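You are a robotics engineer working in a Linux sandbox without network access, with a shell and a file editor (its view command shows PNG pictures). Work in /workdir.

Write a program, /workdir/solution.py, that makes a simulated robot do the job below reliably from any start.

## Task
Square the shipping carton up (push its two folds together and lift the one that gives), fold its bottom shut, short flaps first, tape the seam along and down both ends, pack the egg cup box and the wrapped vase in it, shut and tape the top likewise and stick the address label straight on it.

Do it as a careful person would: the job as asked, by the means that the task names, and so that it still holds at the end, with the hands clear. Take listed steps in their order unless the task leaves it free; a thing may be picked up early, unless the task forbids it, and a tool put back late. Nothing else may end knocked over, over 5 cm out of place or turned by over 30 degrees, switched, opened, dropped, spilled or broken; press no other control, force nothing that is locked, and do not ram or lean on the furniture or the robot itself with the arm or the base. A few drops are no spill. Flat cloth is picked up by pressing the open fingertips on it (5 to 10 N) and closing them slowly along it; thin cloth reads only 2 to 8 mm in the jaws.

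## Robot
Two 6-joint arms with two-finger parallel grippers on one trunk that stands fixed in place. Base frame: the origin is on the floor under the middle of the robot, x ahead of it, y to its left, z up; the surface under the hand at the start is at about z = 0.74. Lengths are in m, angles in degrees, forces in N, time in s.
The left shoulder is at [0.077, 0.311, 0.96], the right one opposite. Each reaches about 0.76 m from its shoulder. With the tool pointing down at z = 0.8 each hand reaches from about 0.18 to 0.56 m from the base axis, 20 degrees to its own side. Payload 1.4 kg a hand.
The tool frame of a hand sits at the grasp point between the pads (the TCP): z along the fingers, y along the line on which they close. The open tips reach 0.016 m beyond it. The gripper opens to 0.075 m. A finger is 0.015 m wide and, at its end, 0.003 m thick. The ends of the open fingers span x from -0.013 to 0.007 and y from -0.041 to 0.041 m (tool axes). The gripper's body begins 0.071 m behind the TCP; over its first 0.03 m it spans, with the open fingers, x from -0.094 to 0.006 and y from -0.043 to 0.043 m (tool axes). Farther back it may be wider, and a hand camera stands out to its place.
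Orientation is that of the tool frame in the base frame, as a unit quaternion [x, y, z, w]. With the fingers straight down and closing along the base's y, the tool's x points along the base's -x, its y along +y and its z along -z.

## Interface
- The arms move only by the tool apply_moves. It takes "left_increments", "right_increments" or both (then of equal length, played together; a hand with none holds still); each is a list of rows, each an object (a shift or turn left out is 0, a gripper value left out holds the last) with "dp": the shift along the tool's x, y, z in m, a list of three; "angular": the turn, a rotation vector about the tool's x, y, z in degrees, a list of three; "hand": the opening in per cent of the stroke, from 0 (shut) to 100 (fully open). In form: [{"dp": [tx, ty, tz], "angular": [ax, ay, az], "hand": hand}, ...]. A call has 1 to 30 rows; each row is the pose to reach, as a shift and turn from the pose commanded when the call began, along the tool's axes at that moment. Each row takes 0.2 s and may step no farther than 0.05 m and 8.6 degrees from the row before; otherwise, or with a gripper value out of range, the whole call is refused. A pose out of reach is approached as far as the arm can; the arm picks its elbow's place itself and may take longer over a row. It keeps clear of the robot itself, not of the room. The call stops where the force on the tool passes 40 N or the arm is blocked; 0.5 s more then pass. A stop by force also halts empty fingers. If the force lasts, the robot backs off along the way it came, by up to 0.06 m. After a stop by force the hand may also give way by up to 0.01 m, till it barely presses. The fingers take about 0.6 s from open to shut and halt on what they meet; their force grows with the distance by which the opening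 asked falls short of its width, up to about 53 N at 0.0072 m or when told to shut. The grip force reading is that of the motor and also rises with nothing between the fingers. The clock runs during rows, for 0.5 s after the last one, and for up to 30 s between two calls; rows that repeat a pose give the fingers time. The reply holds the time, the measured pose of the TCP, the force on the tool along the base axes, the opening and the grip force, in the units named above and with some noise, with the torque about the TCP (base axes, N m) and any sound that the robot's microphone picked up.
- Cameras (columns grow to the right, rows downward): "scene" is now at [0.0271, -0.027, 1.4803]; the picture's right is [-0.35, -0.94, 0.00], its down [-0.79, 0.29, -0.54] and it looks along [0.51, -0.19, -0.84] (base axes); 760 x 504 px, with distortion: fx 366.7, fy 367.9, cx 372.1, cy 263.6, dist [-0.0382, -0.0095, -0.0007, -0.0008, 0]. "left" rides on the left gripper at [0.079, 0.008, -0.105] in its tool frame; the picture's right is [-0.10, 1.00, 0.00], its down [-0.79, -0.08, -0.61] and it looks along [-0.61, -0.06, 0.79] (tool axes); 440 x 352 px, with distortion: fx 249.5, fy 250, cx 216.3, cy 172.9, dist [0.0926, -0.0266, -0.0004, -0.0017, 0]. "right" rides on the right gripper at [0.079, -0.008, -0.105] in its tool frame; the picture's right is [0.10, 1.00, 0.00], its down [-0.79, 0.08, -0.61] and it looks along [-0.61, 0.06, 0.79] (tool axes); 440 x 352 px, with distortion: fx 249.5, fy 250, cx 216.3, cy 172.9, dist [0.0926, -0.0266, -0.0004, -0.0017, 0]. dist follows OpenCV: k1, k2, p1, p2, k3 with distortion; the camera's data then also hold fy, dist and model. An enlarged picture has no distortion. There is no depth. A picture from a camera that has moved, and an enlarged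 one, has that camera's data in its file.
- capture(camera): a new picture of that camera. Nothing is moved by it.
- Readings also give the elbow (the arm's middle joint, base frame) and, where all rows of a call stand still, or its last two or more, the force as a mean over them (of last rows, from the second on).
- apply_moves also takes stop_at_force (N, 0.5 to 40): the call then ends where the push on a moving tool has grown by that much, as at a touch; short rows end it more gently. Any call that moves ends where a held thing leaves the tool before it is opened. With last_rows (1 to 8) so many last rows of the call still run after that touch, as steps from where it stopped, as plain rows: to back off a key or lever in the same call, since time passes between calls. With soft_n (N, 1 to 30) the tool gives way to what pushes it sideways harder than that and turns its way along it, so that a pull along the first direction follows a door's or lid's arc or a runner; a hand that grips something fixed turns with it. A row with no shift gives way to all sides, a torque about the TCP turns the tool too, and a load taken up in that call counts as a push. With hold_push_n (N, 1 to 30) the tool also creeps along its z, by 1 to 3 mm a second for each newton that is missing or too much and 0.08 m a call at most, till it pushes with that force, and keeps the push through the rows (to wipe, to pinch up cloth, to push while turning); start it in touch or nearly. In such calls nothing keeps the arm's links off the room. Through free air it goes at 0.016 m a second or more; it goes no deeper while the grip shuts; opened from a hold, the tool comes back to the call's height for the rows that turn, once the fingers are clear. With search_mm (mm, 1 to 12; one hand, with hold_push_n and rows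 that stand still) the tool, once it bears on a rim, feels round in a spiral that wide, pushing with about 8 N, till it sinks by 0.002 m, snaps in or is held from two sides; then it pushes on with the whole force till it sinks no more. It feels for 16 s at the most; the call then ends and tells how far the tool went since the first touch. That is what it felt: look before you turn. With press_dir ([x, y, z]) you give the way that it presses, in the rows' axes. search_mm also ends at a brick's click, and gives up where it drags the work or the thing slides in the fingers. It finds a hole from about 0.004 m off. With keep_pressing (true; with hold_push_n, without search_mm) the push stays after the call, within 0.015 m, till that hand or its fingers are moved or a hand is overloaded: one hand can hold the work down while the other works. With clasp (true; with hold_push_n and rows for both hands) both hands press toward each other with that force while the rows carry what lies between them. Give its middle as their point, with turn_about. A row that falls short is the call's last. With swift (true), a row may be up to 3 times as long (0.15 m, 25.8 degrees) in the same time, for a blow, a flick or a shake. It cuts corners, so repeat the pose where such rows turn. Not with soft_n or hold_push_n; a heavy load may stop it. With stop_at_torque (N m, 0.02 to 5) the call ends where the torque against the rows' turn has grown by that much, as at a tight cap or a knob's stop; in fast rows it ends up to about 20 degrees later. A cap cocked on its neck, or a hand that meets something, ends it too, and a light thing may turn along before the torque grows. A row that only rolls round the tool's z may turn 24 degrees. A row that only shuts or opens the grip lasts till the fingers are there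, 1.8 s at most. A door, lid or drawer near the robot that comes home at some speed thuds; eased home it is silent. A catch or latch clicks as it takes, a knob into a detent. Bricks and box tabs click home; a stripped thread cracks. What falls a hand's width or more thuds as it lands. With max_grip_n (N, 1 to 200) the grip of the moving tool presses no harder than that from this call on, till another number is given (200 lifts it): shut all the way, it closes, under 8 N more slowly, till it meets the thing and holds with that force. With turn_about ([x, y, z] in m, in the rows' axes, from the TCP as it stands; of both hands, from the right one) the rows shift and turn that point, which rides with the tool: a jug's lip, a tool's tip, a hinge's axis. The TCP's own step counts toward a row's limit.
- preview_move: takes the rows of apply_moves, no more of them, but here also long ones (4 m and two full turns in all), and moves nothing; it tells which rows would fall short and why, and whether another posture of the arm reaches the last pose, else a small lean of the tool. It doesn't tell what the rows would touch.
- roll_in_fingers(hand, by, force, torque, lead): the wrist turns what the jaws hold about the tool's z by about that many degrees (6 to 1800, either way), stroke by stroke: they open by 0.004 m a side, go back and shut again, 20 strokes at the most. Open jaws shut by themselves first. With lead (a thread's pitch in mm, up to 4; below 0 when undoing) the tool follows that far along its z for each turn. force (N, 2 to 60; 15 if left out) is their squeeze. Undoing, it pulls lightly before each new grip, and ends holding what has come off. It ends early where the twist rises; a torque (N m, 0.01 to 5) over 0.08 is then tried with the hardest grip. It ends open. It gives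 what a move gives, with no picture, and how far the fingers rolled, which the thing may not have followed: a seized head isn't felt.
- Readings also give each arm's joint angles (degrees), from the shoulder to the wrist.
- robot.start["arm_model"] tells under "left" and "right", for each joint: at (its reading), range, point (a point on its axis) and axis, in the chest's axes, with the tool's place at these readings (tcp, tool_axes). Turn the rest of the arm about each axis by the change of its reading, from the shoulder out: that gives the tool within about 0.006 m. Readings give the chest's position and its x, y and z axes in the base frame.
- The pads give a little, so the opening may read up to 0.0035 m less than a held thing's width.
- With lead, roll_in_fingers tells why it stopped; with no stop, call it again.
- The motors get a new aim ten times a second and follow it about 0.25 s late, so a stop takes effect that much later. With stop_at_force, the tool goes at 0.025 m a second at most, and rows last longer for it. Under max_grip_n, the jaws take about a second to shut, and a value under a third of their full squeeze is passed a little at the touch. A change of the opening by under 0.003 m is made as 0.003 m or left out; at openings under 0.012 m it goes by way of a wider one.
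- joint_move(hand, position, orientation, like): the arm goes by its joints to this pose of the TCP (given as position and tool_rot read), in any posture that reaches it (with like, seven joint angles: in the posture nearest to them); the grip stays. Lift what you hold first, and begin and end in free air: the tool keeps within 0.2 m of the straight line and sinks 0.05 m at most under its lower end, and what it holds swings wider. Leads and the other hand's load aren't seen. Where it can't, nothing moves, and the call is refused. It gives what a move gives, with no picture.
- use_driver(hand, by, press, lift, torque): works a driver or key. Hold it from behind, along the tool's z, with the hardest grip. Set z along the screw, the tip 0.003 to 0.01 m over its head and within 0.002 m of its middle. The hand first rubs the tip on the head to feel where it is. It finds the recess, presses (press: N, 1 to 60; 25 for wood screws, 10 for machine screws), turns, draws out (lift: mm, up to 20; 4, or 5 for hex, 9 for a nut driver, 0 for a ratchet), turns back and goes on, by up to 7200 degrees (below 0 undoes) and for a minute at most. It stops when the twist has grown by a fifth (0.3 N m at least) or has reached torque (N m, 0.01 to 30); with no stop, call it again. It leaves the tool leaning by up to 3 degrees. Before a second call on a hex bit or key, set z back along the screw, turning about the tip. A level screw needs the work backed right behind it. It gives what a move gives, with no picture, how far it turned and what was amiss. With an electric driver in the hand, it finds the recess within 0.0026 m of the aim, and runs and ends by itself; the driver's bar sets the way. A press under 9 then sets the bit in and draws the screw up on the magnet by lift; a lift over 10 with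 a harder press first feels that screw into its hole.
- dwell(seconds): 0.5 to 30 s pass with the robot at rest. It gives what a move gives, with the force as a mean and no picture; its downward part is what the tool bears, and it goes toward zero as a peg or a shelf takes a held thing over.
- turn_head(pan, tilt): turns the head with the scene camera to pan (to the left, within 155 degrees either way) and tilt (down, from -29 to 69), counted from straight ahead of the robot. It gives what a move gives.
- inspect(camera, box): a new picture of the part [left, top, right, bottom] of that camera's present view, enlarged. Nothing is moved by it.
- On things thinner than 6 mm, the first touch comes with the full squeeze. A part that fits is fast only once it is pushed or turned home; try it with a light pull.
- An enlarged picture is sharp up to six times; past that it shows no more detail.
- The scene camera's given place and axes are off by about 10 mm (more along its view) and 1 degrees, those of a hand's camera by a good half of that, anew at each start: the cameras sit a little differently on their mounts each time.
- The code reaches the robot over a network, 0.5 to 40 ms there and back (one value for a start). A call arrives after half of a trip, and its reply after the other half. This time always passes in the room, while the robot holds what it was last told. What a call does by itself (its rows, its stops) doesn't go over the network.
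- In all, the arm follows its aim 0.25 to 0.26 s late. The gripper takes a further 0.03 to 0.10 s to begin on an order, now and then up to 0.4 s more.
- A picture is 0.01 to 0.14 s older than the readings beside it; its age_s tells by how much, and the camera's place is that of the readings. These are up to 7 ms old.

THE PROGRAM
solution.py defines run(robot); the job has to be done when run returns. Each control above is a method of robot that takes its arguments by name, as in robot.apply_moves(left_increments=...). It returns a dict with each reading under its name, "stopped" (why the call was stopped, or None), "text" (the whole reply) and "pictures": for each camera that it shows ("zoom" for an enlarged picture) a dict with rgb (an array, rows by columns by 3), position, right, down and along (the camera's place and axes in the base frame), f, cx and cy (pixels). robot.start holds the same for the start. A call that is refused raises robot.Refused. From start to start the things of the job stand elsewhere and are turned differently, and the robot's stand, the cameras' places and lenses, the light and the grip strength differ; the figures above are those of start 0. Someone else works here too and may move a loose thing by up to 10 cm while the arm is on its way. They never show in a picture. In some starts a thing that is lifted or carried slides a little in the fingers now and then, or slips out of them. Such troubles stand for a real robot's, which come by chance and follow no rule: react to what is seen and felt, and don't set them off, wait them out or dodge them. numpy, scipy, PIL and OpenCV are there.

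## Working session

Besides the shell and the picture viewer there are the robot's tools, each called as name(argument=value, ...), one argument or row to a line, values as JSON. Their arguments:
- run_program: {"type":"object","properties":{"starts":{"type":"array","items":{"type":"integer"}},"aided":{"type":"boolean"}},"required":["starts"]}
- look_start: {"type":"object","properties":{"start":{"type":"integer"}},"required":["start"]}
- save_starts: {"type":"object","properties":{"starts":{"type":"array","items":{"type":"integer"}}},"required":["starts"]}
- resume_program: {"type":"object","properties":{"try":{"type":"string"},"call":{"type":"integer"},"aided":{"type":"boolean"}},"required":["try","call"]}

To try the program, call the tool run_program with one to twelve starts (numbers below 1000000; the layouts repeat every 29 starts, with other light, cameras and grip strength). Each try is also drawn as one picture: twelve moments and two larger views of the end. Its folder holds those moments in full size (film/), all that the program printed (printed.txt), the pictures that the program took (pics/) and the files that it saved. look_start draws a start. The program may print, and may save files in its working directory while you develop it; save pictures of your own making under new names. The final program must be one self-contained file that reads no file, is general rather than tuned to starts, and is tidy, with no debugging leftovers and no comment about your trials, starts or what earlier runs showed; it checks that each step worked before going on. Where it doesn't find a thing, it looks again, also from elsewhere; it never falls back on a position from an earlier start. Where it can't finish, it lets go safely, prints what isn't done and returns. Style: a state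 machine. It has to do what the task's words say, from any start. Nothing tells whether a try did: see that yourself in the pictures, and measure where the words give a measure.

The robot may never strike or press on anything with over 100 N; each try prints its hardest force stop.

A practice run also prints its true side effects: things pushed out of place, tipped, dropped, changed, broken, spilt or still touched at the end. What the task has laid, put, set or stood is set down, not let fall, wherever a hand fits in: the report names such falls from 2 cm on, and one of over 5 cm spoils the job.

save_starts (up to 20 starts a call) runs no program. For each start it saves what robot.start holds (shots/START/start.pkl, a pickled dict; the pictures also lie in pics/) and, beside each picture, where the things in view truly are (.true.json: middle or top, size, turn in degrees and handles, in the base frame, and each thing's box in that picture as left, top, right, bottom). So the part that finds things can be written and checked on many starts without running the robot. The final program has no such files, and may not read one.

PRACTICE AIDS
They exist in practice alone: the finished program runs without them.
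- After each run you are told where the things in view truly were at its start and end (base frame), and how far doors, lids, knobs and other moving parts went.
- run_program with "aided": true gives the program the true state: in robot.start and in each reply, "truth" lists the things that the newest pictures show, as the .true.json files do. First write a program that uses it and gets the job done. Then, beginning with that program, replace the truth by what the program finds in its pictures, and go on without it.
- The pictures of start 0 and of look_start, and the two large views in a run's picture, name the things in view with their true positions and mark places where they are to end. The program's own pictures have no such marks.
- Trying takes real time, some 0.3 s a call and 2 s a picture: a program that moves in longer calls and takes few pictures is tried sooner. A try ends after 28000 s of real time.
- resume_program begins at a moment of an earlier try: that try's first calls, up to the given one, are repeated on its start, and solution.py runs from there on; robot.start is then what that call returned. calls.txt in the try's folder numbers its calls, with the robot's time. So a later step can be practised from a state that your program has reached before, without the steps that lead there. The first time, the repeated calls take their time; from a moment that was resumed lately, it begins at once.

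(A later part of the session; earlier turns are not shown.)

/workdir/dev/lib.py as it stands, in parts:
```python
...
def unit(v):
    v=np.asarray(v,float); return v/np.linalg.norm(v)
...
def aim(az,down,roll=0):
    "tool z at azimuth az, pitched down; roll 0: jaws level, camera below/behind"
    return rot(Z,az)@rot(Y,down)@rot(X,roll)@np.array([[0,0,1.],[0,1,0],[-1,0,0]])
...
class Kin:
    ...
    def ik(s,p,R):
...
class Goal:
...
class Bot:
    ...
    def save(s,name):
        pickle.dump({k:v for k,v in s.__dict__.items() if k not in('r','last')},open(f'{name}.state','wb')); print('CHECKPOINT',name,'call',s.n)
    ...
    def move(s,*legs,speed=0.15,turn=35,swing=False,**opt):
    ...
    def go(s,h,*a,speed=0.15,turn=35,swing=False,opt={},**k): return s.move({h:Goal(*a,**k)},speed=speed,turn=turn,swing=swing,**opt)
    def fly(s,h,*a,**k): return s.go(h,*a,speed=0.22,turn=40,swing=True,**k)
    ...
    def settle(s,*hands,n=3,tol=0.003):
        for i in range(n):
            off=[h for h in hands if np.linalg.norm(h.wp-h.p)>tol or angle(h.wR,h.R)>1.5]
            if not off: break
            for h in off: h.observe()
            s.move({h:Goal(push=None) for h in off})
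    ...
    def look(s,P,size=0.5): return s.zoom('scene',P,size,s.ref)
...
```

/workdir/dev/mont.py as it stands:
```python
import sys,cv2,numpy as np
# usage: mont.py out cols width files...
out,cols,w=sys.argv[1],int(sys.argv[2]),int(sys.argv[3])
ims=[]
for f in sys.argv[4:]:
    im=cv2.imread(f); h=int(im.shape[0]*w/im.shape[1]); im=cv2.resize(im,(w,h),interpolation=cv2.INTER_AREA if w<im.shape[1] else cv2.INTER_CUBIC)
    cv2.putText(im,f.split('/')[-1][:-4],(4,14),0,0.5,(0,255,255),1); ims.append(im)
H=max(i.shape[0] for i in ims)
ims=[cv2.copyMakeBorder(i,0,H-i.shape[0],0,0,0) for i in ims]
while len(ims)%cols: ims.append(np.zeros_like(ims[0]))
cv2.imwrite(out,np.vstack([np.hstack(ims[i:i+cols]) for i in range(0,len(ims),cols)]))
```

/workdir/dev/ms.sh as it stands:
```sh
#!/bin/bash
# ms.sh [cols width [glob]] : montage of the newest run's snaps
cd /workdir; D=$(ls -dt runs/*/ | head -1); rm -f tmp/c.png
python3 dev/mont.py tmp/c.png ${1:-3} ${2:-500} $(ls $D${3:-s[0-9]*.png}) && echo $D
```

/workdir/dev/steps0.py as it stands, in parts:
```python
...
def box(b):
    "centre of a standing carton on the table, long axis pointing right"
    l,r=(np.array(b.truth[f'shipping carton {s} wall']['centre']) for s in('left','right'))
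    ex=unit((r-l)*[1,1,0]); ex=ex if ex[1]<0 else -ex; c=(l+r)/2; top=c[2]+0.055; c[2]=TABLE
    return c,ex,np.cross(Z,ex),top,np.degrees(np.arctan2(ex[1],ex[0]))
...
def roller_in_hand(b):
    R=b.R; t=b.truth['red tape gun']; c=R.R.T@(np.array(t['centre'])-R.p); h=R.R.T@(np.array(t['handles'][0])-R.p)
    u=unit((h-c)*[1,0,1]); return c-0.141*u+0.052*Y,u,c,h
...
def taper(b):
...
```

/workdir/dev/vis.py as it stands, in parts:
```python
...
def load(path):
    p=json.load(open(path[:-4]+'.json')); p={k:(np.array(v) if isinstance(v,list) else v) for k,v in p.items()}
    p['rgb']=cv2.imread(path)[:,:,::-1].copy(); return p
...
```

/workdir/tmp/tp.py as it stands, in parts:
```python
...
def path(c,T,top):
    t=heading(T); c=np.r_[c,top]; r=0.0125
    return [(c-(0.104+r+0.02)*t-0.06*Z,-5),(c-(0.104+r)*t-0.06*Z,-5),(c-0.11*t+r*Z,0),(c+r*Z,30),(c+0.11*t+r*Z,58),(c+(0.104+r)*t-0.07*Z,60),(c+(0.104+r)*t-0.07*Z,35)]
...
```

View /workdir/tmp/c.png

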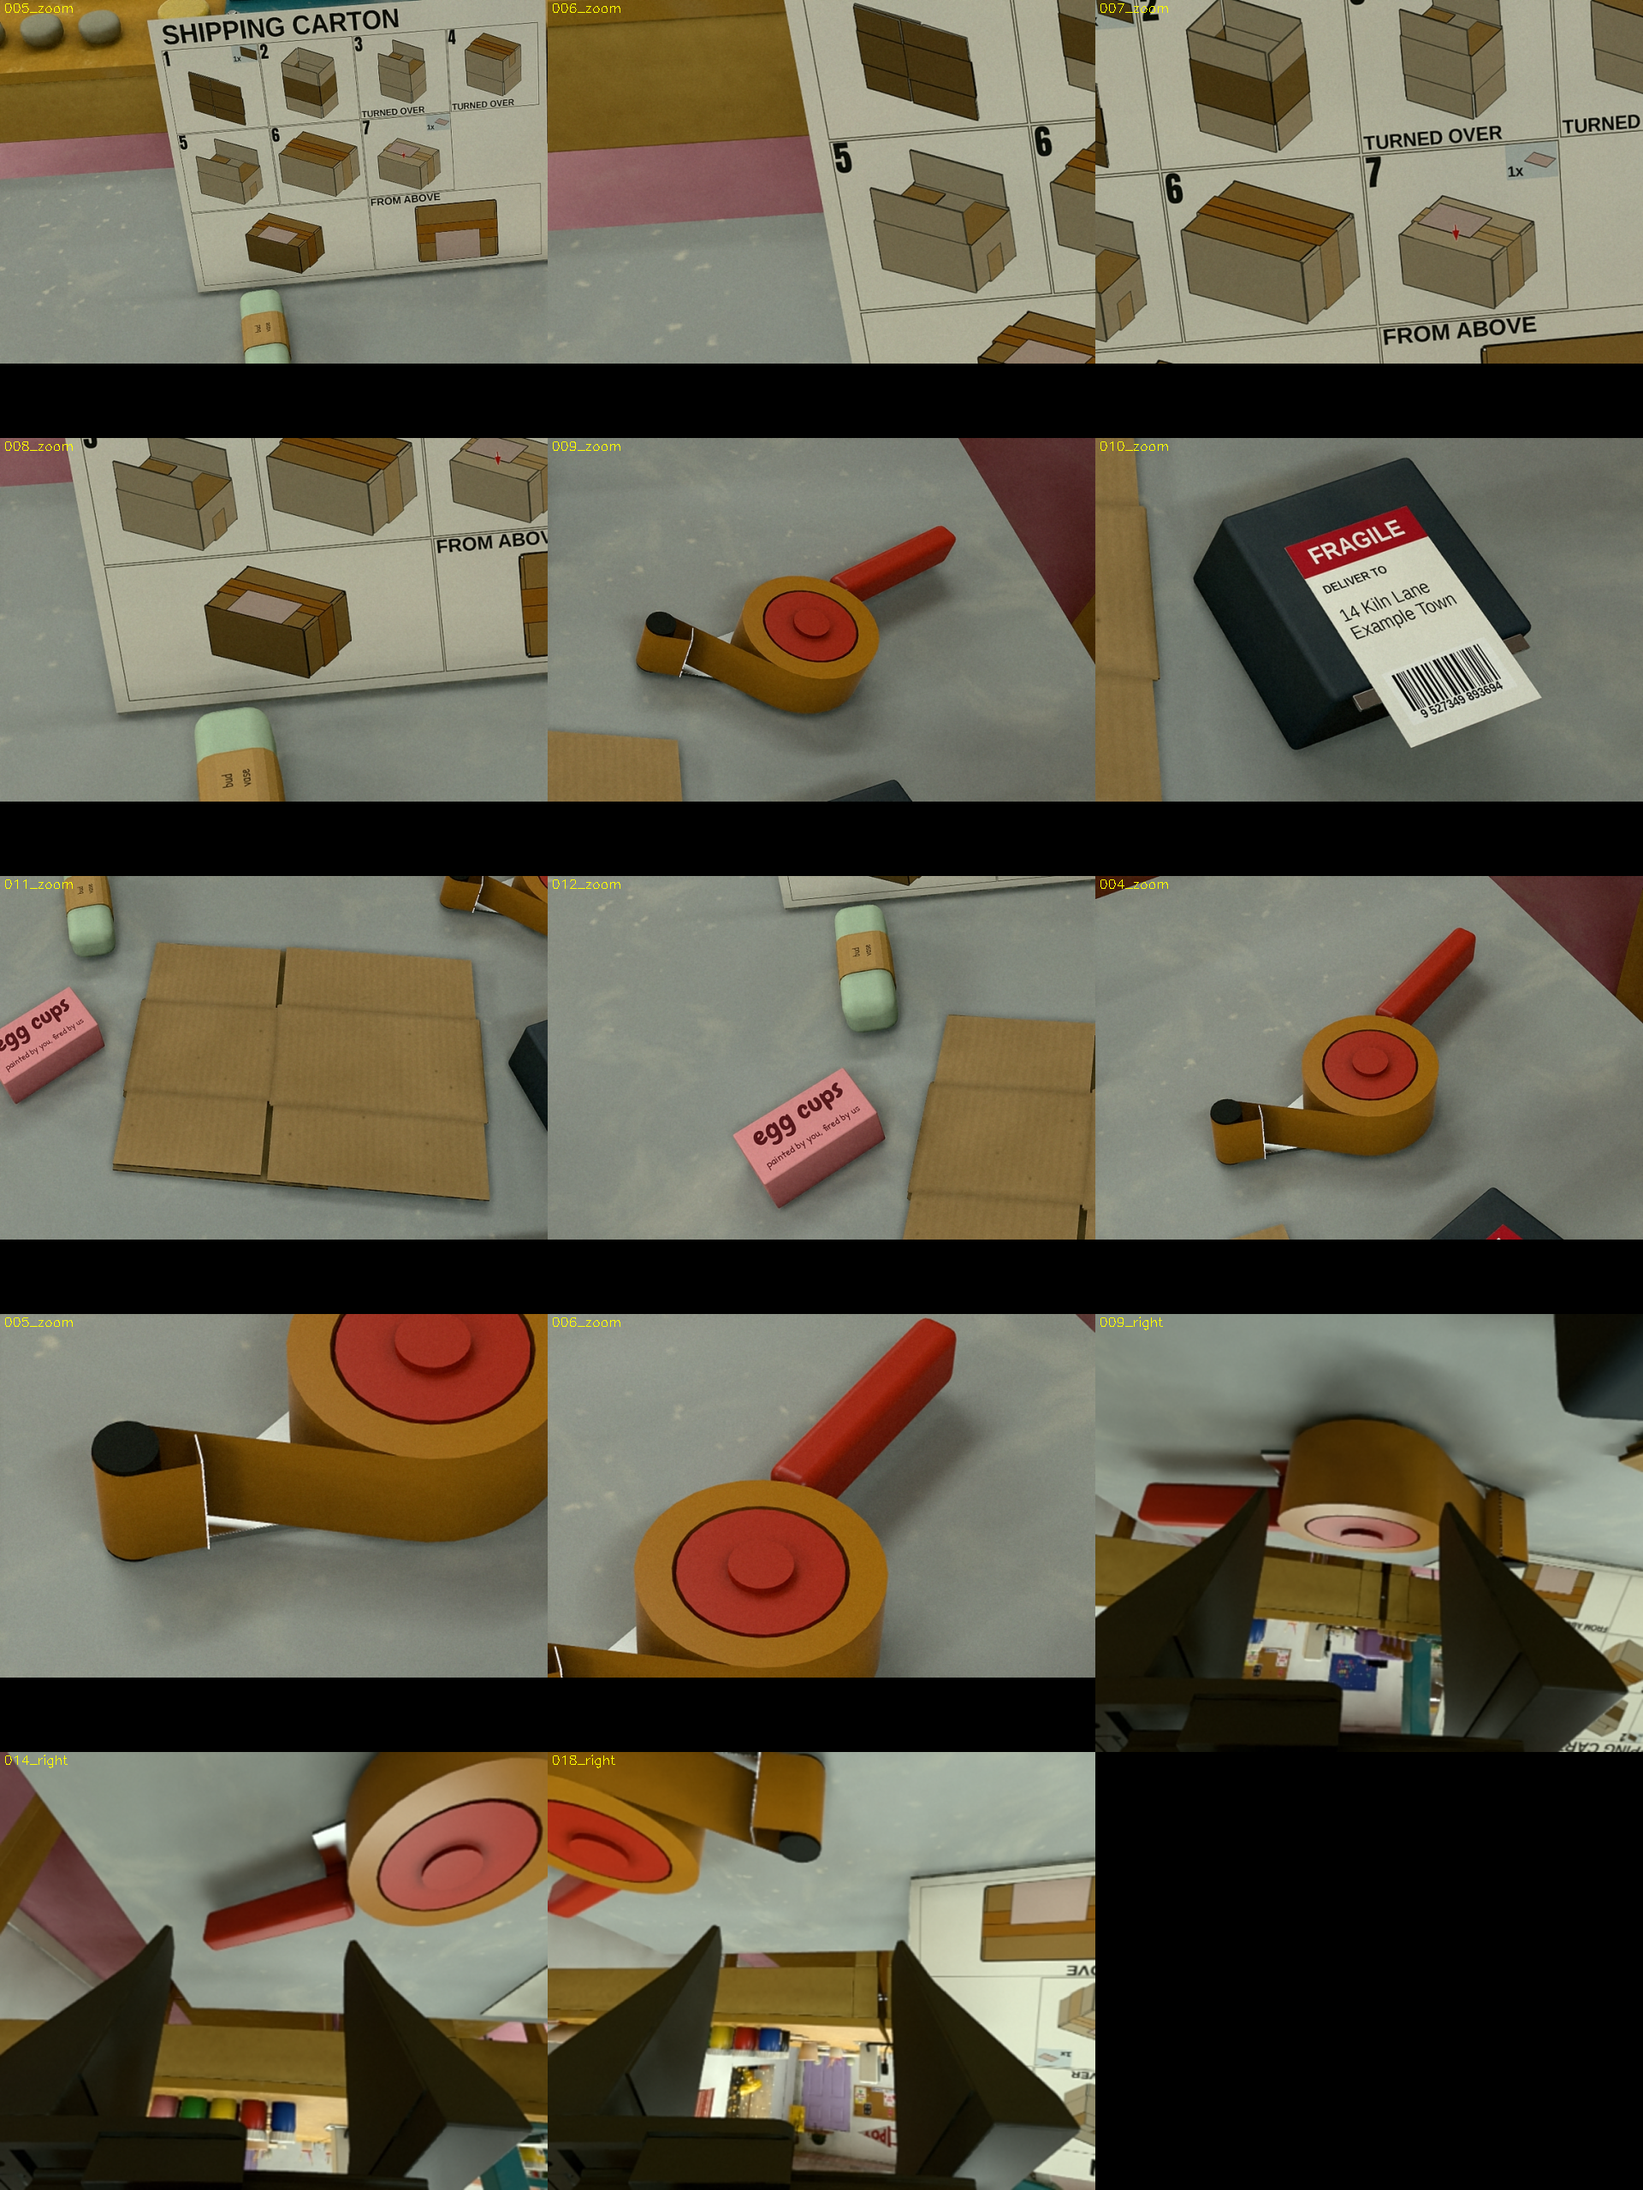

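```bash
cd /workdir
cat > dev/exp.py <<'E'
from lib import *
from steps0 import *
def run(robot):
    b=Bot(robot,'/workdir/runs/054_start0/half.state'); L,R=b.L,b.R
    c,ex,ey,top,yaw=b.mem['box']
    at,where=taper(b)
    W=c-0.1*ex+0.16*Z
    def rep(t): b.hzoom(t,'left',W,0.25); print(t,*where(),R.force,R.pushing().round(1),b.angles(),box(b)[0])
    b.go(L,at=TIP); b.go(L,L.wp+0.03*Z); L.bias*=0
    b.fly(L,[0.46,0.42,0.88],aim(-72,40),100); rep('free')
    b.track(*[{R:at(s,0.0125,a,0,7)} for s,a in((-0.01,15),(-0.03,30),(-0.055,45),(-0.08,60))],speed=0.04,turn=20); rep('roll')
    b.track({R:at(-0.098,0.0125,60,0,4)},speed=0.03); rep('edge')
    b.track({R:at(-0.11,0.009,62)},{R:at(-0.1155,0.0,65)},speed=0.03); rep('over')
    b.track({R:at(-0.1155,-0.02,65)},{R:at(-0.1155,-0.04,65)},{R:at(-0.1155,-0.065,65)},speed=0.03); rep('down')
    b.save('down')
    for a in(50,40,30,20):
        b.track({R:at(-0.1155,-0.065,a)},speed=0.06,turn=15); rep(f'a{a}')
    b.move({R:at(-0.15,-0.06,a)},{R:at(-0.16,0.07,20)},speed=0.04); rep('off'); b.snap('off',c+0.17*Z,0.45)
    print(list(b.truth))
E
python3 dev/dry.py 2>&1 | grep '^line\|dry\|Err'
```

```text
  File "/workdir/dev/dry.py", line 28, in <module>
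    exp.run(Fake()); print('dry ok')
    if q1 is None: raise RuntimeError('unreachable %s %s'%(h.name,p1))
RuntimeError: unreachable right [0.4058 0.1802 1.0902]
```

```bash
cd /workdir; cat > tmp/t.py <<'E'
import sys; sys.path.insert(0,'/workdir/dev')
from steps0 import *
class F: start={}
b=Bot(F,'/workdir/runs/054_start0/half.state'); R=b.R
at,where=taper(b); print(b.mem['box'],b.mem['roller'],b.mem['u'])
for s,z,a in((-0.01,0.0125,15),(-0.055,0.0125,30),(-0.08,0.0125,30),(-0.1,0.0125,30),(-0.115,0,45),(-0.115,-0.02,55),(-0.115,-0.06,55),(-0.115,-0.06,40),(-0.115,-0.06,20)):
    g=at(s,z,a); p=g.p-g.R@g.at; q=R.ik(p,g.R); print(s,z,a,p,None if q is None else q.round())
E
python3 tmp/t.py
```

```text
(array([0.416, 0.016, 0.74 ]), array([ 0.0888, -0.9961,  0.    ]), array([ 0.9961,  0.0888, -0.    ]), np.float64(0.919), np.float64(-84.90788487550104)) [0.1844 0.0341 0.0414] [-0.9703  0.     -0.2418]
-0.01 0.0125 15 [0.4181 0.0423 1.1238] [ 60.  15.  85.  15. -56.   5.]
-0.055 0.0125 30 [0.4098 0.1359 1.1132] [ 67.  42.  46.  33. -66.  -2.]
-0.08 0.0125 30 [0.4075 0.1608 1.1132] None
-0.1 0.0125 30 [0.4058 0.1807 1.1132] None
-0.115 0 45 [0.4005 0.24   1.0777] None
-0.115 -0.02 55 [0.3982 0.2656 1.0363] None
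-0.115 -0.06 55 [0.3982 0.2656 0.9963] None
-0.115 -0.06 40 [0.4017 0.2259 1.0267] None
-0.115 -0.06 20 [0.4073 0.1634 1.0492] [ 68.  43.  57.  21. -64.   8.]
```

```bash
cd /workdir; python3 - <<'E'
import json
for t in json.load(open('/workdir/shots/0/pics/000_scene.true.json'))['things']:
    if 'carton' not in t['name']: print(t['name'],t.get('centre'),t.get('size'),t.get('yaw'))
E
cat > dev/exp.py <<'E'
from lib import *
from steps0 import *
def run(robot):
    b=Bot(robot,'/workdir/runs/054_start0/half.state'); L,R=b.L,b.R
    c,ex,ey,top,yaw=b.mem['box']
    at,where=taper(b)
    b.go(L,at=TIP); b.go(L,L.wp+0.03*Z); L.bias*=0
    b.go(L,c-0.16*ex+0.2*Z,aim(yaw,40),100,at=TIP); b.go(L,c-0.13*ex+0.085*Z,at=TIP); b.settle(L)
    b.move({L:Goal(c-0.102*ex+0.085*Z,at=TIP),R:at(0.015,0.016)},speed=0.04)
    c=c+0.09*ex; b.mem['box']=(c,ex,ey,top,yaw); at,where=taper(b)
    b.move({L:Goal(c-0.102*ex+0.085*Z,at=TIP),R:at(0.015,0.016)},speed=0.04); b.settle(L,R)
    b.go(L,L.wp-0.1*ex); b.snap('moved',c+0.17*Z,0.5); print(c,yaw,box(b))
    b.mem['box']=c,ex,ey,top,yaw=box(b); top=0.919; b.mem['box']=c,ex,ey,top,yaw; at,where=taper(b)
    W=c-0.1*ex+0.16*Z
    def rep(t): b.hzoom(t,'left',W,0.25); print(t,*where(),R.force,R.pushing().round(1),b.angles(),box(b)[0])
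    b.fly(L,[0.47,0.36,0.88],aim(-78,40),100); rep('free')
    b.track(*[{R:at(s,0.0125,a,0,7)} for s,a in((0.01,0),(-0.01,15),(-0.03,30),(-0.055,40),(-0.08,45))],speed=0.04,turn=20); rep('roll')
    b.track({R:at(-0.098,0.0125,48,0,4)},speed=0.03); rep('edge')
    b.track({R:at(-0.11,0.009,52)},{R:at(-0.1155,0.0,58)},speed=0.03); rep('over')
    b.track({R:at(-0.1155,-0.02,62)},{R:at(-0.1155,-0.04,62)},{R:at(-0.1155,-0.065,62)},speed=0.03); rep('down')
    b.save('down')
    for a in(50,40,30,20):
        b.track({R:at(-0.1155,-0.065,a)},speed=0.06,turn=15); rep(f'a{a}')
    b.move({R:at(-0.15,-0.06,a)},{R:at(-0.16,0.07,10)},speed=0.04); rep('off'); b.snap('off',c+0.17*Z,0.45)
    print(list(b.truth))
E
sed -i 's/b.mem\[.box.\]=c,ex,ey,top,yaw=box(b); top=0.919;/c2,ex,ey,_,yaw=box(b); c=c2 if c2[1]<-0.02 else c;/' dev/exp.py
python3 dev/dry.py 2>&1 | grep '^line\|dry\|Err'
```

```text
egg cup box [0.435, 0.176, 0.763] [0.1, 0.054, 0.046] -57.0
wrapped vase [0.605, 0.137, 0.762] [0.125, 0.046, 0.044] 7.0
address label [0.317, -0.351, 0.815] [0.076, 0.114, 0.0] -76.0
label feeder [0.342, -0.344, 0.777] [0.12, 0.118, 0.075] -76.0
red tape gun [0.593, -0.413, 0.769] [0.307, 0.125, 0.058] 114.0
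  File "/workdir/dev/dry.py", line 28, in <module>
    exp.run(Fake()); print('dry ok')
    if q1 is None: raise RuntimeError('unreachable %s %s'%(h.name,p1))
RuntimeError: unreachable right [0.4056 0.1834 1.049 ]
```

```bash
cd /workdir; sed -i 's/c=c+0.09\*ex;/c=c+0.145*ex-0.012*ey;/; s/\[0.47,0.36,0.88\]/[0.47,0.30,0.88]/' dev/exp.py
python3 dev/dry.py 2>&1 | grep '^line\|dry\|Err'
```

```text
dry ok
```

resume_program(
  try="054_start0",
  call=238,
  aided=true,
)

```text
start 0: the program ran to its end; ended at 474 s after 50 calls; force stops 0; side effects: parcel gun is still touched; picture: runs/056_start0/film.png
truly, at the start (base frame, m): shipping carton middle [0.418, -0.008, 0.742], turned -100.0 degrees; egg cup box middle [0.435, 0.176, 0.763], turned -57.0 degrees; shipping carton inside top [0.372, 0.001, 0.813], turned -100.0 degrees; wrapped vase middle [0.605, 0.137, 0.762], turned 7.0 degrees; address label middle [0.317, -0.351, 0.815], turned -76.0 degrees; shipping carton back bottom flap middle [0.305, -0.129, 0.751], turned to 0.0 degrees (shut 90.0, open 0.0); shipping carton back wall middle [0.393, -0.146, 0.751], turned to 178.0 degrees (shut 90.0, open 0.0); shipping carton front bottom flap middle [0.331, 0.008, 0.742], turned to 0.0 degrees (shut 90.0, open 0.0); shipping carton left bottom flap middle [0.34, 0.037, 0.748], turned to 0.0 degrees (shut 90.0, open 0.0); shipping carton back top flap middle [0.48, -0.162, 0.751], turned to 0.0 degrees (shut 90.0, open 0.0); label feeder middle [0.342, -0.344, 0.777], turned -76.0 degrees; shipping carton left wall middle [0.424, 0.022, 0.748], turned to 2.0 degrees (shut 90.0, open 0.0); shipping carton front top flap middle [0.506, -0.024, 0.742], turned to 0.0 degrees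 (shut 90.0, open 0.0); shipping carton left top flap middle [0.507, 0.006, 0.748], turned to 0.0 degrees (shut 90.0, open 0.0); red tape gun middle [0.593, -0.413, 0.769], turned 114.0 degrees
truly, at the end (base frame, m): shipping carton middle [0.349, -0.101, 0.864], turned -84.0 degrees; egg cup box middle [0.322, 0.5, 0.763], turned -35.0 degrees; wrapped vase middle [0.516, 0.472, 0.762], turned 25.0 degrees; address label middle [0.317, -0.351, 0.815], turned -76.0 degrees; red tape gun middle [0.383, 0.018, 1.087], turned -167.0 degrees; shipping carton left bottom flap middle [0.413, -0.031, 0.913], turned to 90.7 degrees (shut 90.0, open 0.0); shipping carton front bottom flap middle [0.385, -0.097, 0.917], turned to 90.4 degrees (shut 90.0, open 0.0); shipping carton back bottom flap middle [0.457, -0.096, 0.917], turned to 89.9 degrees (shut 90.0, open 0.0); shipping carton left wall middle [0.411, 0.004, 0.864], turned to 87.4 degrees (shut 90.0, open 0.0); shipping carton back wall middle [0.492, -0.093, 0.864], turned to 92.6 degrees (shut 90.0, open 0.0); shipping carton left top flap middle [0.411, 0.004, 0.779], turned to -0.0 degrees (shut 90.0, open 0.0); shipping carton front top flap middle [0.35, -0.101, 0.775], turned to 1.4 degrees (shut 90.0, open 0.0); shipping carton back top flap middle [0.492, -0.093, 0.775], turned to 0.5 degrees (shut 90.0, open 0.0); leaflet middle [0.8, 0.016, 0.873], turned -88.0 degrees; shipping carton right top flap middle [0.431, -0.198, 0.779], turned to -0.0 degrees (shut 90.0, open 0.0)
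truly, parts that move: shipping carton back bottom flap turns from 90 (shut) to 0 (open) degrees: 0 at the start, 0 to 90 on the way, 89.9 at the end; shipping carton back wall turns from 90 (shut) to 0 (open) degrees: 178 at the start, 92.6 to 178 on the way, 92.6 at the end; shipping carton front bottom flap turns from 90 (shut) to 0 (open) degrees: 0 at the start, 0 to 90.4 on the way, 90.4 at the end; shipping carton left bottom flap turns from 90 (shut) to 0 (open) degrees: 0 at the start, 0 to 90.8 on the way, 90.7 at the end; shipping carton back top flap turns from 90 (shut) to 0 (open) degrees: 0 at the start, -0.6 to 1.8 on the way, 0.5 at the end; shipping carton left wall turns from 90 (shut) to 0 (open) degrees: 2 at the start, 2 to 87.4 on the way, 87.4 at the end; shipping carton front top flap turns from 90 (shut) to 0 (open) degrees: 0 at the start, 0 to 2.1 on the way, 1.4 at the end; shipping carton left top flap turns from 90 (shut) to 0 (open) degrees: 0 at the start, 0 to 0 on the way, -0 at the end
[ 0.4169 -0.1295  0.74  ] -84.90788487550104 (array([ 0.4265, -0.138 ,  0.74  ]), array([ 0.1131, -0.9936,  0.    ]), array([ 0.9936,  0.1131, -0.    ]), np.float64(0.919), np.float64(-83.50419815458237))
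free [ 0.006  0.017 -0.011] [-0.  0.  0.] [ 0.3  0.4 -3.3] [ 1.9 -0.3 -0.2] back B=89 front B=90 left B=90 left wall=87 right B=89 [ 0.4265 -0.138   0.74  ]
  ~ heard: rip
  ~ heard: rip, rip
  ~ heard: rip
roll [-0.075  0.015 -0.003] [-1.  0. -0.] [ 0.4 -3.3  3.2] [ 2.8  3.8 -3.9] back B=90 front B=90 left B=90 left wall=87 right B=89 [ 0.4265 -0.1375  0.74  ]
  ~ heard: rip
edge [-0.099  0.015  0.001] [ 0. -0.  0.] [ 0.6 -3.4  1. ] [ 1.6  2.6 -2.3] back B=90 front B=90 left B=90 left wall=87 right B=89 [ 0.4265 -0.1375  0.74  ]
over [-0.109  0.015 -0.002] [-2. -0. -0.] [-0.2 -2.6  0.3] [ 1.   1.9 -0.7] back B=90 front B=90 left B=90 left wall=87 right B=89 [ 0.4265 -0.1375  0.74  ]
down [-0.086 -0.022 -0.011] [-11.   1.  -1.] [ 1.1  1.1 14.9] [ 4.2  9.4 -3.1] back B=89 front B=90 left B=90 left wall=87 right B=90 [ 0.4255 -0.138   0.74  ]
CHECKPOINT down call 272
a50 [-0.098 -0.032 -0.004] [-4. -2. -2.] [-0.4  2.5 18.3] [ 9.  12.8 -7. ] back B=89 front B=90 left B=90 left wall=87 right B=90 [ 0.4255 -0.138   0.74  ]
a40 [-0.119 -0.039  0.006] [ 1. -2. -1.] [-1.   2.1 22.3] [15.2 13.6 -9.3] back B=89 front B=90 left B=90 left wall=87 right B=90 [ 0.426 -0.138  0.74 ]
  ~ heard: snap
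STOP stopped in row 4 (right hand): the arm was blocked; the commanded pose is now the measured one
a30 [-0.086 -0.023  0.002] [0. 0. 0.] [ 0.1 -2.   5.1] [ 0.7  0.5 -2.7] back B=89 front B=90 left B=90 left wall=87 right B=90 [ 0.426 -0.138  0.74 ]
a20 [-0.083 -0.007  0.02 ] [-6. -7. -2.] [-0.5 -1.4 20.9] [  5.3   5.3 -11.7] back B=89 front B=90 left B=90 left wall=87 right B=90 [ 0.426 -0.138  0.74 ]
off [-0.195  0.03  -0.002] [7. 2. 1.] [-0.5  0.6 -5.7] [-10.   -6.5   0.6] back B=89 front B=90 left B=90 left wall=87 right B=90 [ 0.4245 -0.1175  0.74  ]
['shipping carton', 'egg cup box', 'shipping carton inside', 'wrapped vase', 'address label', 'shipping carton back bottom flap', 'shipping carton back wall', 'shipping carton front bottom flap', 'shipping carton left bottom flap', 'shipping carton back top flap', 'label feeder', 'shipping carton left wall', 'shipping carton front top flap', 'shipping carton left top flap', 'red tape gun', 'leaflet', 'shipping carton right wall', 'shipping carton right bottom flap', 'shipping carton right top flap']
```

```bash
cd /workdir; dev/ms.sh 4 440
```

```text
runs/056_start0/
```

View /workdir/tmp/c.png

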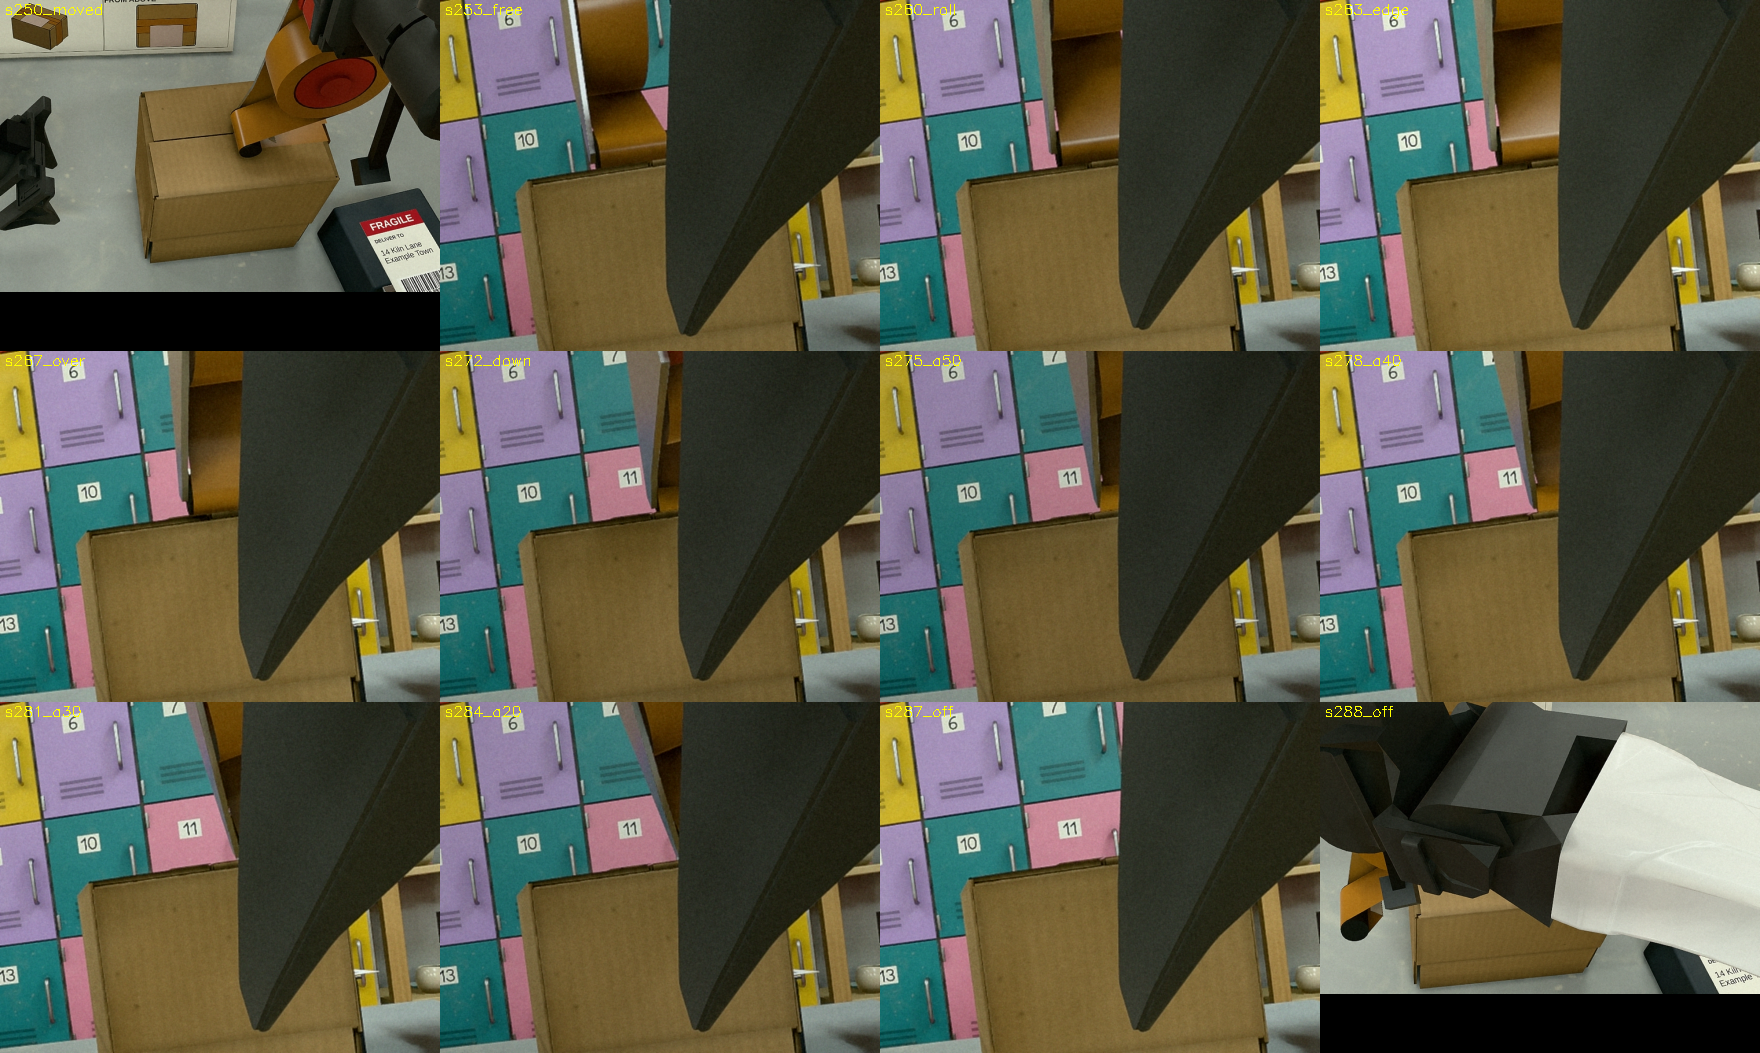

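```bash
cd /workdir; cat > dev/exp.py <<'E'
from lib import *
from steps0 import *
def run(robot):
    b=Bot(robot,'/workdir/runs/054_start0/half.state'); L,R=b.L,b.R
    c,ex,ey,top,yaw=b.mem['box']
    at,where=taper(b)
    b.go(L,at=TIP); b.go(L,L.wp+0.03*Z); L.bias*=0
    b.go(L,c-0.16*ex+0.2*Z,aim(yaw,40),100,at=TIP); b.go(L,c-0.13*ex+0.085*Z,at=TIP); b.settle(L)
    b.move({L:Goal(c-0.102*ex+0.085*Z,at=TIP),R:at(0.015,0.016)},speed=0.04)
    c=c+0.145*ex-0.012*ey; b.mem['box']=(c,ex,ey,top,yaw); at,where=taper(b)
    b.move({L:Goal(c-0.102*ex+0.085*Z,at=TIP),R:at(0.015,0.016)},speed=0.04); b.settle(L,R)
    b.go(L,L.wp-0.1*ex); b.look(c+0.17*Z,0.5)
    c2,ex,ey,_,yaw=box(b); c=c2 if c2[1]<-0.02 else c; b.mem['box']=c,ex,ey,top,yaw; at,where=taper(b)
    W=c-0.1*ex+0.17*Z
    def rep(t):
        b.hzoom(t,'left',W,0.22); g=b.truth['red tape gun']; cc=np.array(g['centre']); u=unit(np.array(g['handles'][0])-cc); 
        print(t,*where(),R.force,R.pushing().round(1),box(b)[0],*[k.round(3) for k in roller_in_hand(b)[::2]])
    b.fly(L,[0.36,0.30,0.88],aim(-58,15),100); rep('free'); print(b.truth['red tape gun'])
    b.track(*[{R:at(s,0.0125,a,0,7)} for s,a in((0.01,0),(-0.01,15),(-0.03,30),(-0.055,40),(-0.08,45))],speed=0.04,turn=20); rep('roll')
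    b.track({R:at(-0.098,0.0125,48,0,4)},speed=0.03); b.save('edge')
    R.bias*=0
    b.move({R:at(-0.128,0.0125,52)},speed=0.03); b.settle(R); rep('past')
    b.track({R:at(-0.126,0.0,58)},{R:at(-0.122,-0.02,62)},speed=0.03); rep('over')
    b.track({R:at(-0.117,-0.03,62)},{R:at(-0.115,-0.045,62)},{R:at(-0.113,-0.065,62)},speed=0.03); rep('down')
    b.save('down')
    for a in(50,40,30,20):
        b.track({R:at(-0.1155,-0.065,a)},speed=0.06,turn=15); rep(f'a{a}')
    b.move({R:at(-0.15,-0.06,a)},{R:at(-0.16,0.07,10)},speed=0.04); rep('off')
E
python3 dev/dry.py 2>&1 | grep '^line\|dry\|Err'
```

```text
dry ok
```

resume_program(
  try="054_start0",
  call=238,
  aided=true,
)

```text
start 0: the program ran to its end; ended at 475 s after 51 calls; force stops 0; side effects: parcel gun is still touched; picture: runs/057_start0/film.png
truly, at the start (base frame, m): shipping carton middle [0.418, -0.008, 0.742], turned -100.0 degrees; egg cup box middle [0.435, 0.176, 0.763], turned -57.0 degrees; shipping carton inside top [0.372, 0.001, 0.813], turned -100.0 degrees; wrapped vase middle [0.605, 0.137, 0.762], turned 7.0 degrees; address label middle [0.317, -0.351, 0.815], turned -76.0 degrees; shipping carton back bottom flap middle [0.305, -0.129, 0.751], turned to 0.0 degrees (shut 90.0, open 0.0); shipping carton back wall middle [0.393, -0.146, 0.751], turned to 178.0 degrees (shut 90.0, open 0.0); shipping carton front bottom flap middle [0.331, 0.008, 0.742], turned to 0.0 degrees (shut 90.0, open 0.0); shipping carton left bottom flap middle [0.34, 0.037, 0.748], turned to 0.0 degrees (shut 90.0, open 0.0); shipping carton back top flap middle [0.48, -0.162, 0.751], turned to 0.0 degrees (shut 90.0, open 0.0); label feeder middle [0.342, -0.344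, 0.777], turned -76.0 degrees; shipping carton left wall middle [0.424, 0.022, 0.748], turned to 2.0 degrees (shut 90.0, open 0.0); shipping carton front top flap middle [0.506, -0.024, 0.742], turned to 0.0 degrees (shut 90.0, open 0.0); shipping carton left top flap middle [0.507, 0.006, 0.748], turned to 0.0 degrees (shut 90.0, open 0.0); red tape gun middle [0.593, -0.413, 0.769], turned 114.0 degrees
truly, at the end (base frame, m): shipping carton middle [0.354, -0.171, 0.864], turned -83.0 degrees; egg cup box middle [0.322, 0.5, 0.763], turned -35.0 degrees; wrapped vase middle [0.516, 0.472, 0.762], turned 25.0 degrees; address label middle [0.317, -0.351, 0.815], turned -76.0 degrees; red tape gun middle [0.402, 0.003, 1.127], turned -87.0 degrees; shipping carton left bottom flap middle [0.416, -0.1, 0.913], turned to 90.6 degrees (shut 90.0, open 0.0); shipping carton front bottom flap middle [0.389, -0.166, 0.917], turned to 90.3 degrees (shut 90.0, open 0.0); shipping carton left wall middle [0.413, -0.064, 0.864], turned to 87.4 degrees (shut 90.0, open 0.0); shipping carton back bottom flap middle [0.461, -0.164, 0.917], turned to 90.0 degrees (shut 90.0, open 0.0); shipping carton left top flap middle [0.413, -0.064, 0.779], turned to -0.0 degrees (shut 90.0, open 0.0); shipping carton back wall middle [0.497, -0.159, 0.864], turned to 92.6 degrees (shut 90.0, open 0.0)
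truly, parts that move: shipping carton back bottom flap turns from 90 (shut) to 0 (open) degrees: 0 at the start, 0 to 90 on the way, 90 at the end; shipping carton back wall turns from 90 (shut) to 0 (open) degrees: 178 at the start, 92.6 to 178 on the way, 92.6 at the end; shipping carton front bottom flap turns from 90 (shut) to 0 (open) degrees: 0 at the start, 0 to 90.4 on the way, 90.3 at the end; shipping carton left bottom flap turns from 90 (shut) to 0 (open) degrees: 0 at the start, 0 to 90.8 on the way, 90.6 at the end; shipping carton back top flap turns from 90 (shut) to 0 (open) degrees: 0 at the start, 0 to 1.2 on the way, 0.8 at the end; shipping carton left wall turns from 90 (shut) to 0 (open) degrees: 2 at the start, 2 to 87.4 on the way, 87.4 at the end; shipping carton front top flap turns from 90 (shut) to 0 (open) degrees: 0 at the start, 0 to 0.8 on the way, 0.8 at the end; shipping carton left top flap turns from 90 (shut) to 0 (open) degrees: 0 at the start, 0 to 0 on the way, -0 at the end
free [ 0.012  0.017 -0.007] [-0. -0. -0.] [ 0.8  0.2 -3.1] [ 1.3 -0.1 -0. ] [ 0.4235 -0.1345  0.74  ] [0.187 0.037 0.042] [ 0.05  -0.015  0.007]
{'name': 'red tape gun', 'centre': [0.421, -0.195, 1.075], 'size': [0.307, 0.125, 0.058], 'yaw': -49.0, 'tilt': 91, 'foot_top_z': [0.92, 1.23], 'handles': [[0.419, -0.177, 1.168]]}
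  ~ heard: rip
  ~ heard: rip
  ~ heard: rip
  ~ heard: rip
roll [-0.075  0.014 -0.003] [-1.  0.  0.] [ 0.2 -3.5  3.9] [ 2.6  4.  -3.6] [ 0.4235 -0.1345  0.74  ] [0.195 0.031 0.032] [ 0.057 -0.021  0.003]
  ~ heard: rip
CHECKPOINT edge call 261
past [-0.126  0.013 -0.001] [-0.  0. -0.] [-1.1 -3.3 -4.7] [ 0.4 -0.1  1.5] [ 0.4235 -0.1345  0.74  ] [0.196 0.035 0.031] [ 0.058 -0.017  0.003]
over [-0.122 -0.021 -0.002] [-0. -0. -0.] [-0.4  1.  -3.2] [-0.3 -1.1 -0.4] [ 0.4235 -0.1365  0.74  ] [0.199 0.032 0.029] [ 0.06  -0.02   0.002]
down [-0.114 -0.066  0.001] [ 0. -0.  0.] [ 0.4 -0.7 -3. ] [ 0.5 -0.4  0.3] [ 0.423  -0.1405  0.74  ] [0.198 0.032 0.028] [ 0.06  -0.02   0.001]
CHECKPOINT down call 274
a50 [-0.114 -0.069  0.002] [-1. -0. -0.] [ 1.4  3.  -4.4] [-0.7 -0.3  0. ] [ 0.423 -0.141  0.74 ] [0.197 0.036 0.03 ] [ 0.059 -0.016  0.001]
a40 [-0.115 -0.068 -0.001] [-0.  0. -0.] [ 1.5  2.5 -4.8] [-0.9 -0.4  0.1] [ 0.423  -0.1415  0.74  ] [0.198 0.036 0.034] [ 0.06  -0.016  0.003]
a30 [-0.117 -0.064 -0.   ] [0. 0. 0.] [ 1.6  2.4 -2.7] [-0.8 -0.6  0.1] [ 0.4235 -0.145   0.74  ] [0.196 0.037 0.036] [ 0.058 -0.015  0.004]
a20 [-0.121 -0.06   0.001] [ 1. -0.  0.] [ 0.4  3.4 -3. ] [-0.6 -1.1 -0.6] [ 0.4235 -0.15    0.74  ] [0.195 0.039 0.036] [ 0.058 -0.013  0.005]
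  ~ heard: snap
off [-0.16   0.071 -0.002] [ 0.  0. -0.] [ 0.1 -0.9 -4.1] [-0.6 -0.7  0.1] [ 0.4235 -0.15    0.74  ] [0.195 0.042 0.039] [ 0.058 -0.01   0.005]
```

```bash
cd /workdir; dev/ms.sh 4 440; head -c 900 runs/057*/printed.txt
```

```text
runs/057_start0/
free [ 0.012  0.017 -0.007] [-0. -0. -0.] [ 0.8  0.2 -3.1] [ 1.3 -0.1 -0. ] [ 0.4235 -0.1345  0.74  ] [0.187 0.037 0.042] [ 0.05  -0.015  0.007]
{'name': 'red tape gun', 'centre': [0.421, -0.195, 1.075], 'size': [0.307, 0.125, 0.058], 'yaw': -49.0, 'tilt': 91, 'foot_top_z': [0.92, 1.23], 'handles': [[0.419, -0.177, 1.168]]}
  ~ heard: rip
  ~ heard: rip
  ~ heard: rip
  ~ heard: rip
roll [-0.075  0.014 -0.003] [-1.  0.  0.] [ 0.2 -3.5  3.9] [ 2.6  4.  -3.6] [ 0.4235 -0.1345  0.74  ] [0.195 0.031 0.032] [ 0.057 -0.021  0.003]
  ~ heard: rip
CHECKPOINT edge call 261
past [-0.126  0.013 -0.001] [-0.  0. -0.] [-1.1 -3.3 -4.7] [ 0.4 -0.1  1.5] [ 0.4235 -0.1345  0.74  ] [0.196 0.035 0.031] [ 0.058 -0.017  0.003]
over [-0.122 -0.021 -0.002] [-0. -0. -0.] [-0.4  1.  -3.2] [-0.3 -1.1 -0.4] [ 0.4235 -0.1365  0.74  ] [0.199 0.032 0.029] [ 0.06  -0.02   0.002]
down [-0.114 -0.066  0.001] [ 0. -0.  0
```

View /workdir/tmp/c.png

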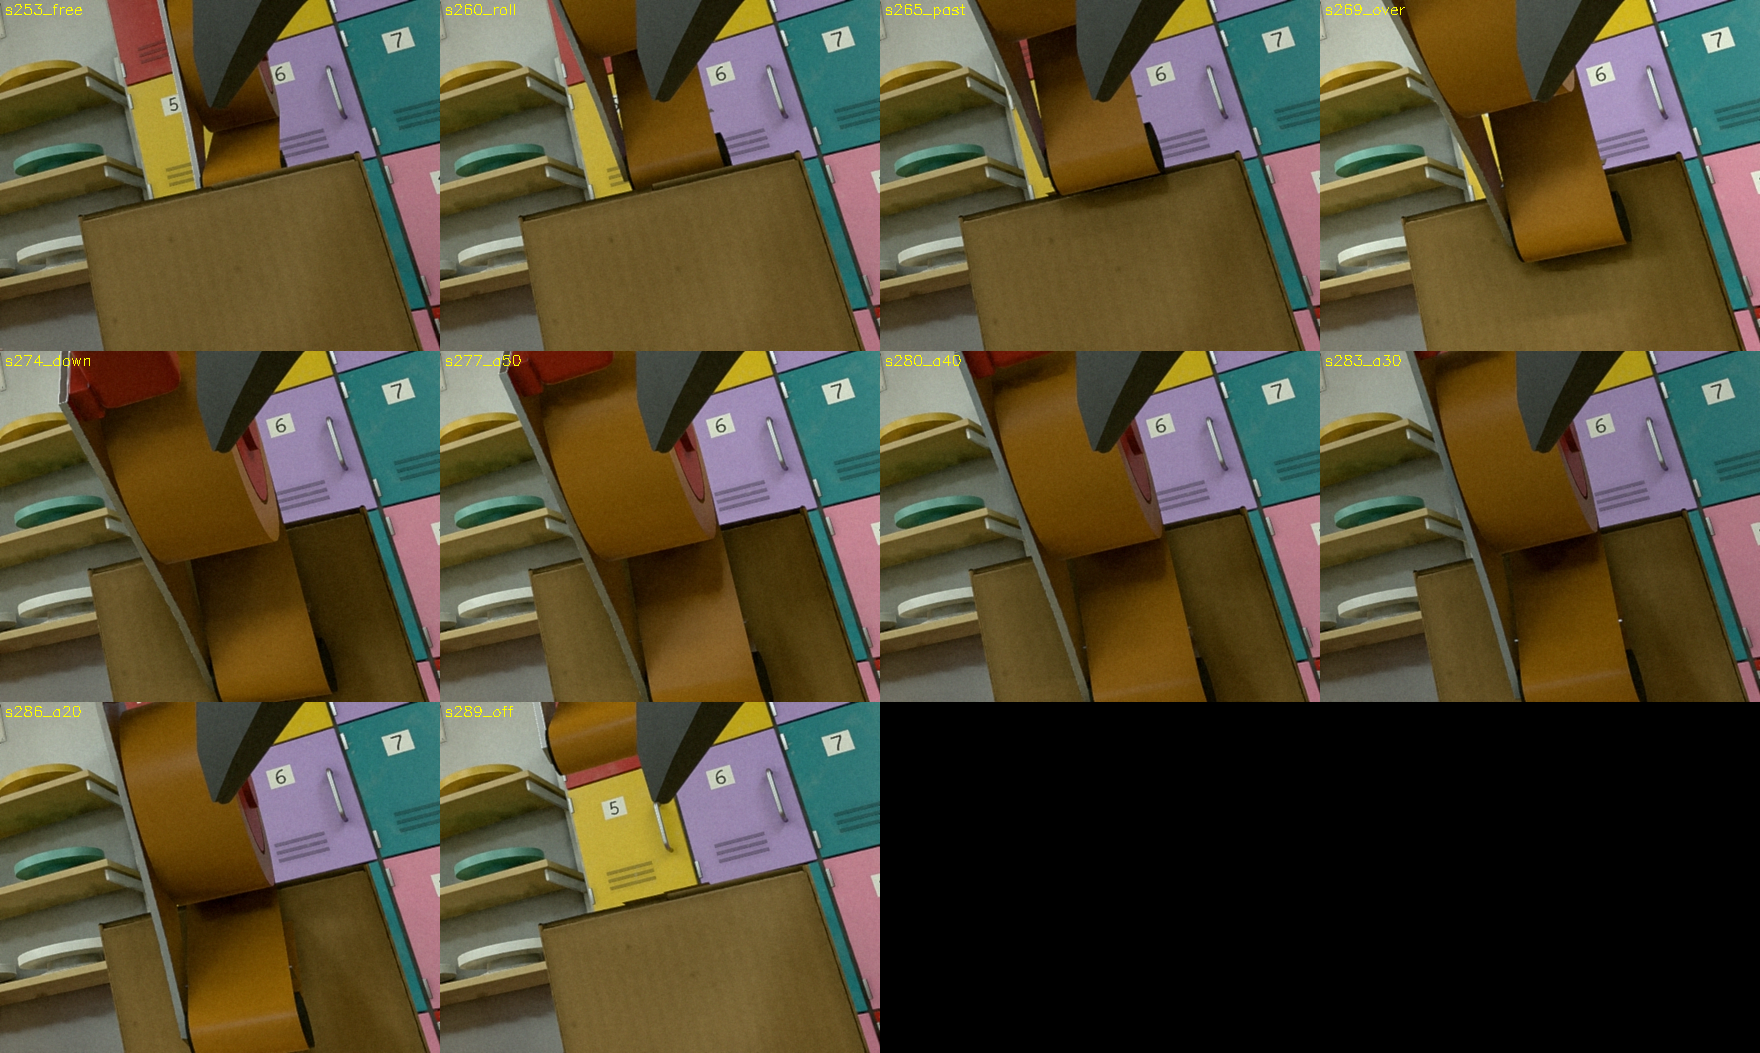

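```bash
cd /workdir
ls runs/057_start0/film; python3 -c "
import cv2,glob
for f in sorted(glob.glob('runs/057_start0/film/*'))[:20]: print(f,cv2.imread(f).shape)" | tail -4
```

```text
00_425s.png
01_425s.png
02_449s.png
03_449s.png
04_449s.png
05_449s.png
06_475s.png
07_475s.png
08_475s.png
09_475s.png
10_475s.png
11_475s.png
runs/057_start0/film/08_475s.png (400, 640, 3)
runs/057_start0/film/09_475s.png (400, 640, 3)
runs/057_start0/film/10_475s.png (400, 640, 3)
runs/057_start0/film/11_475s.png (400, 640, 3)
```

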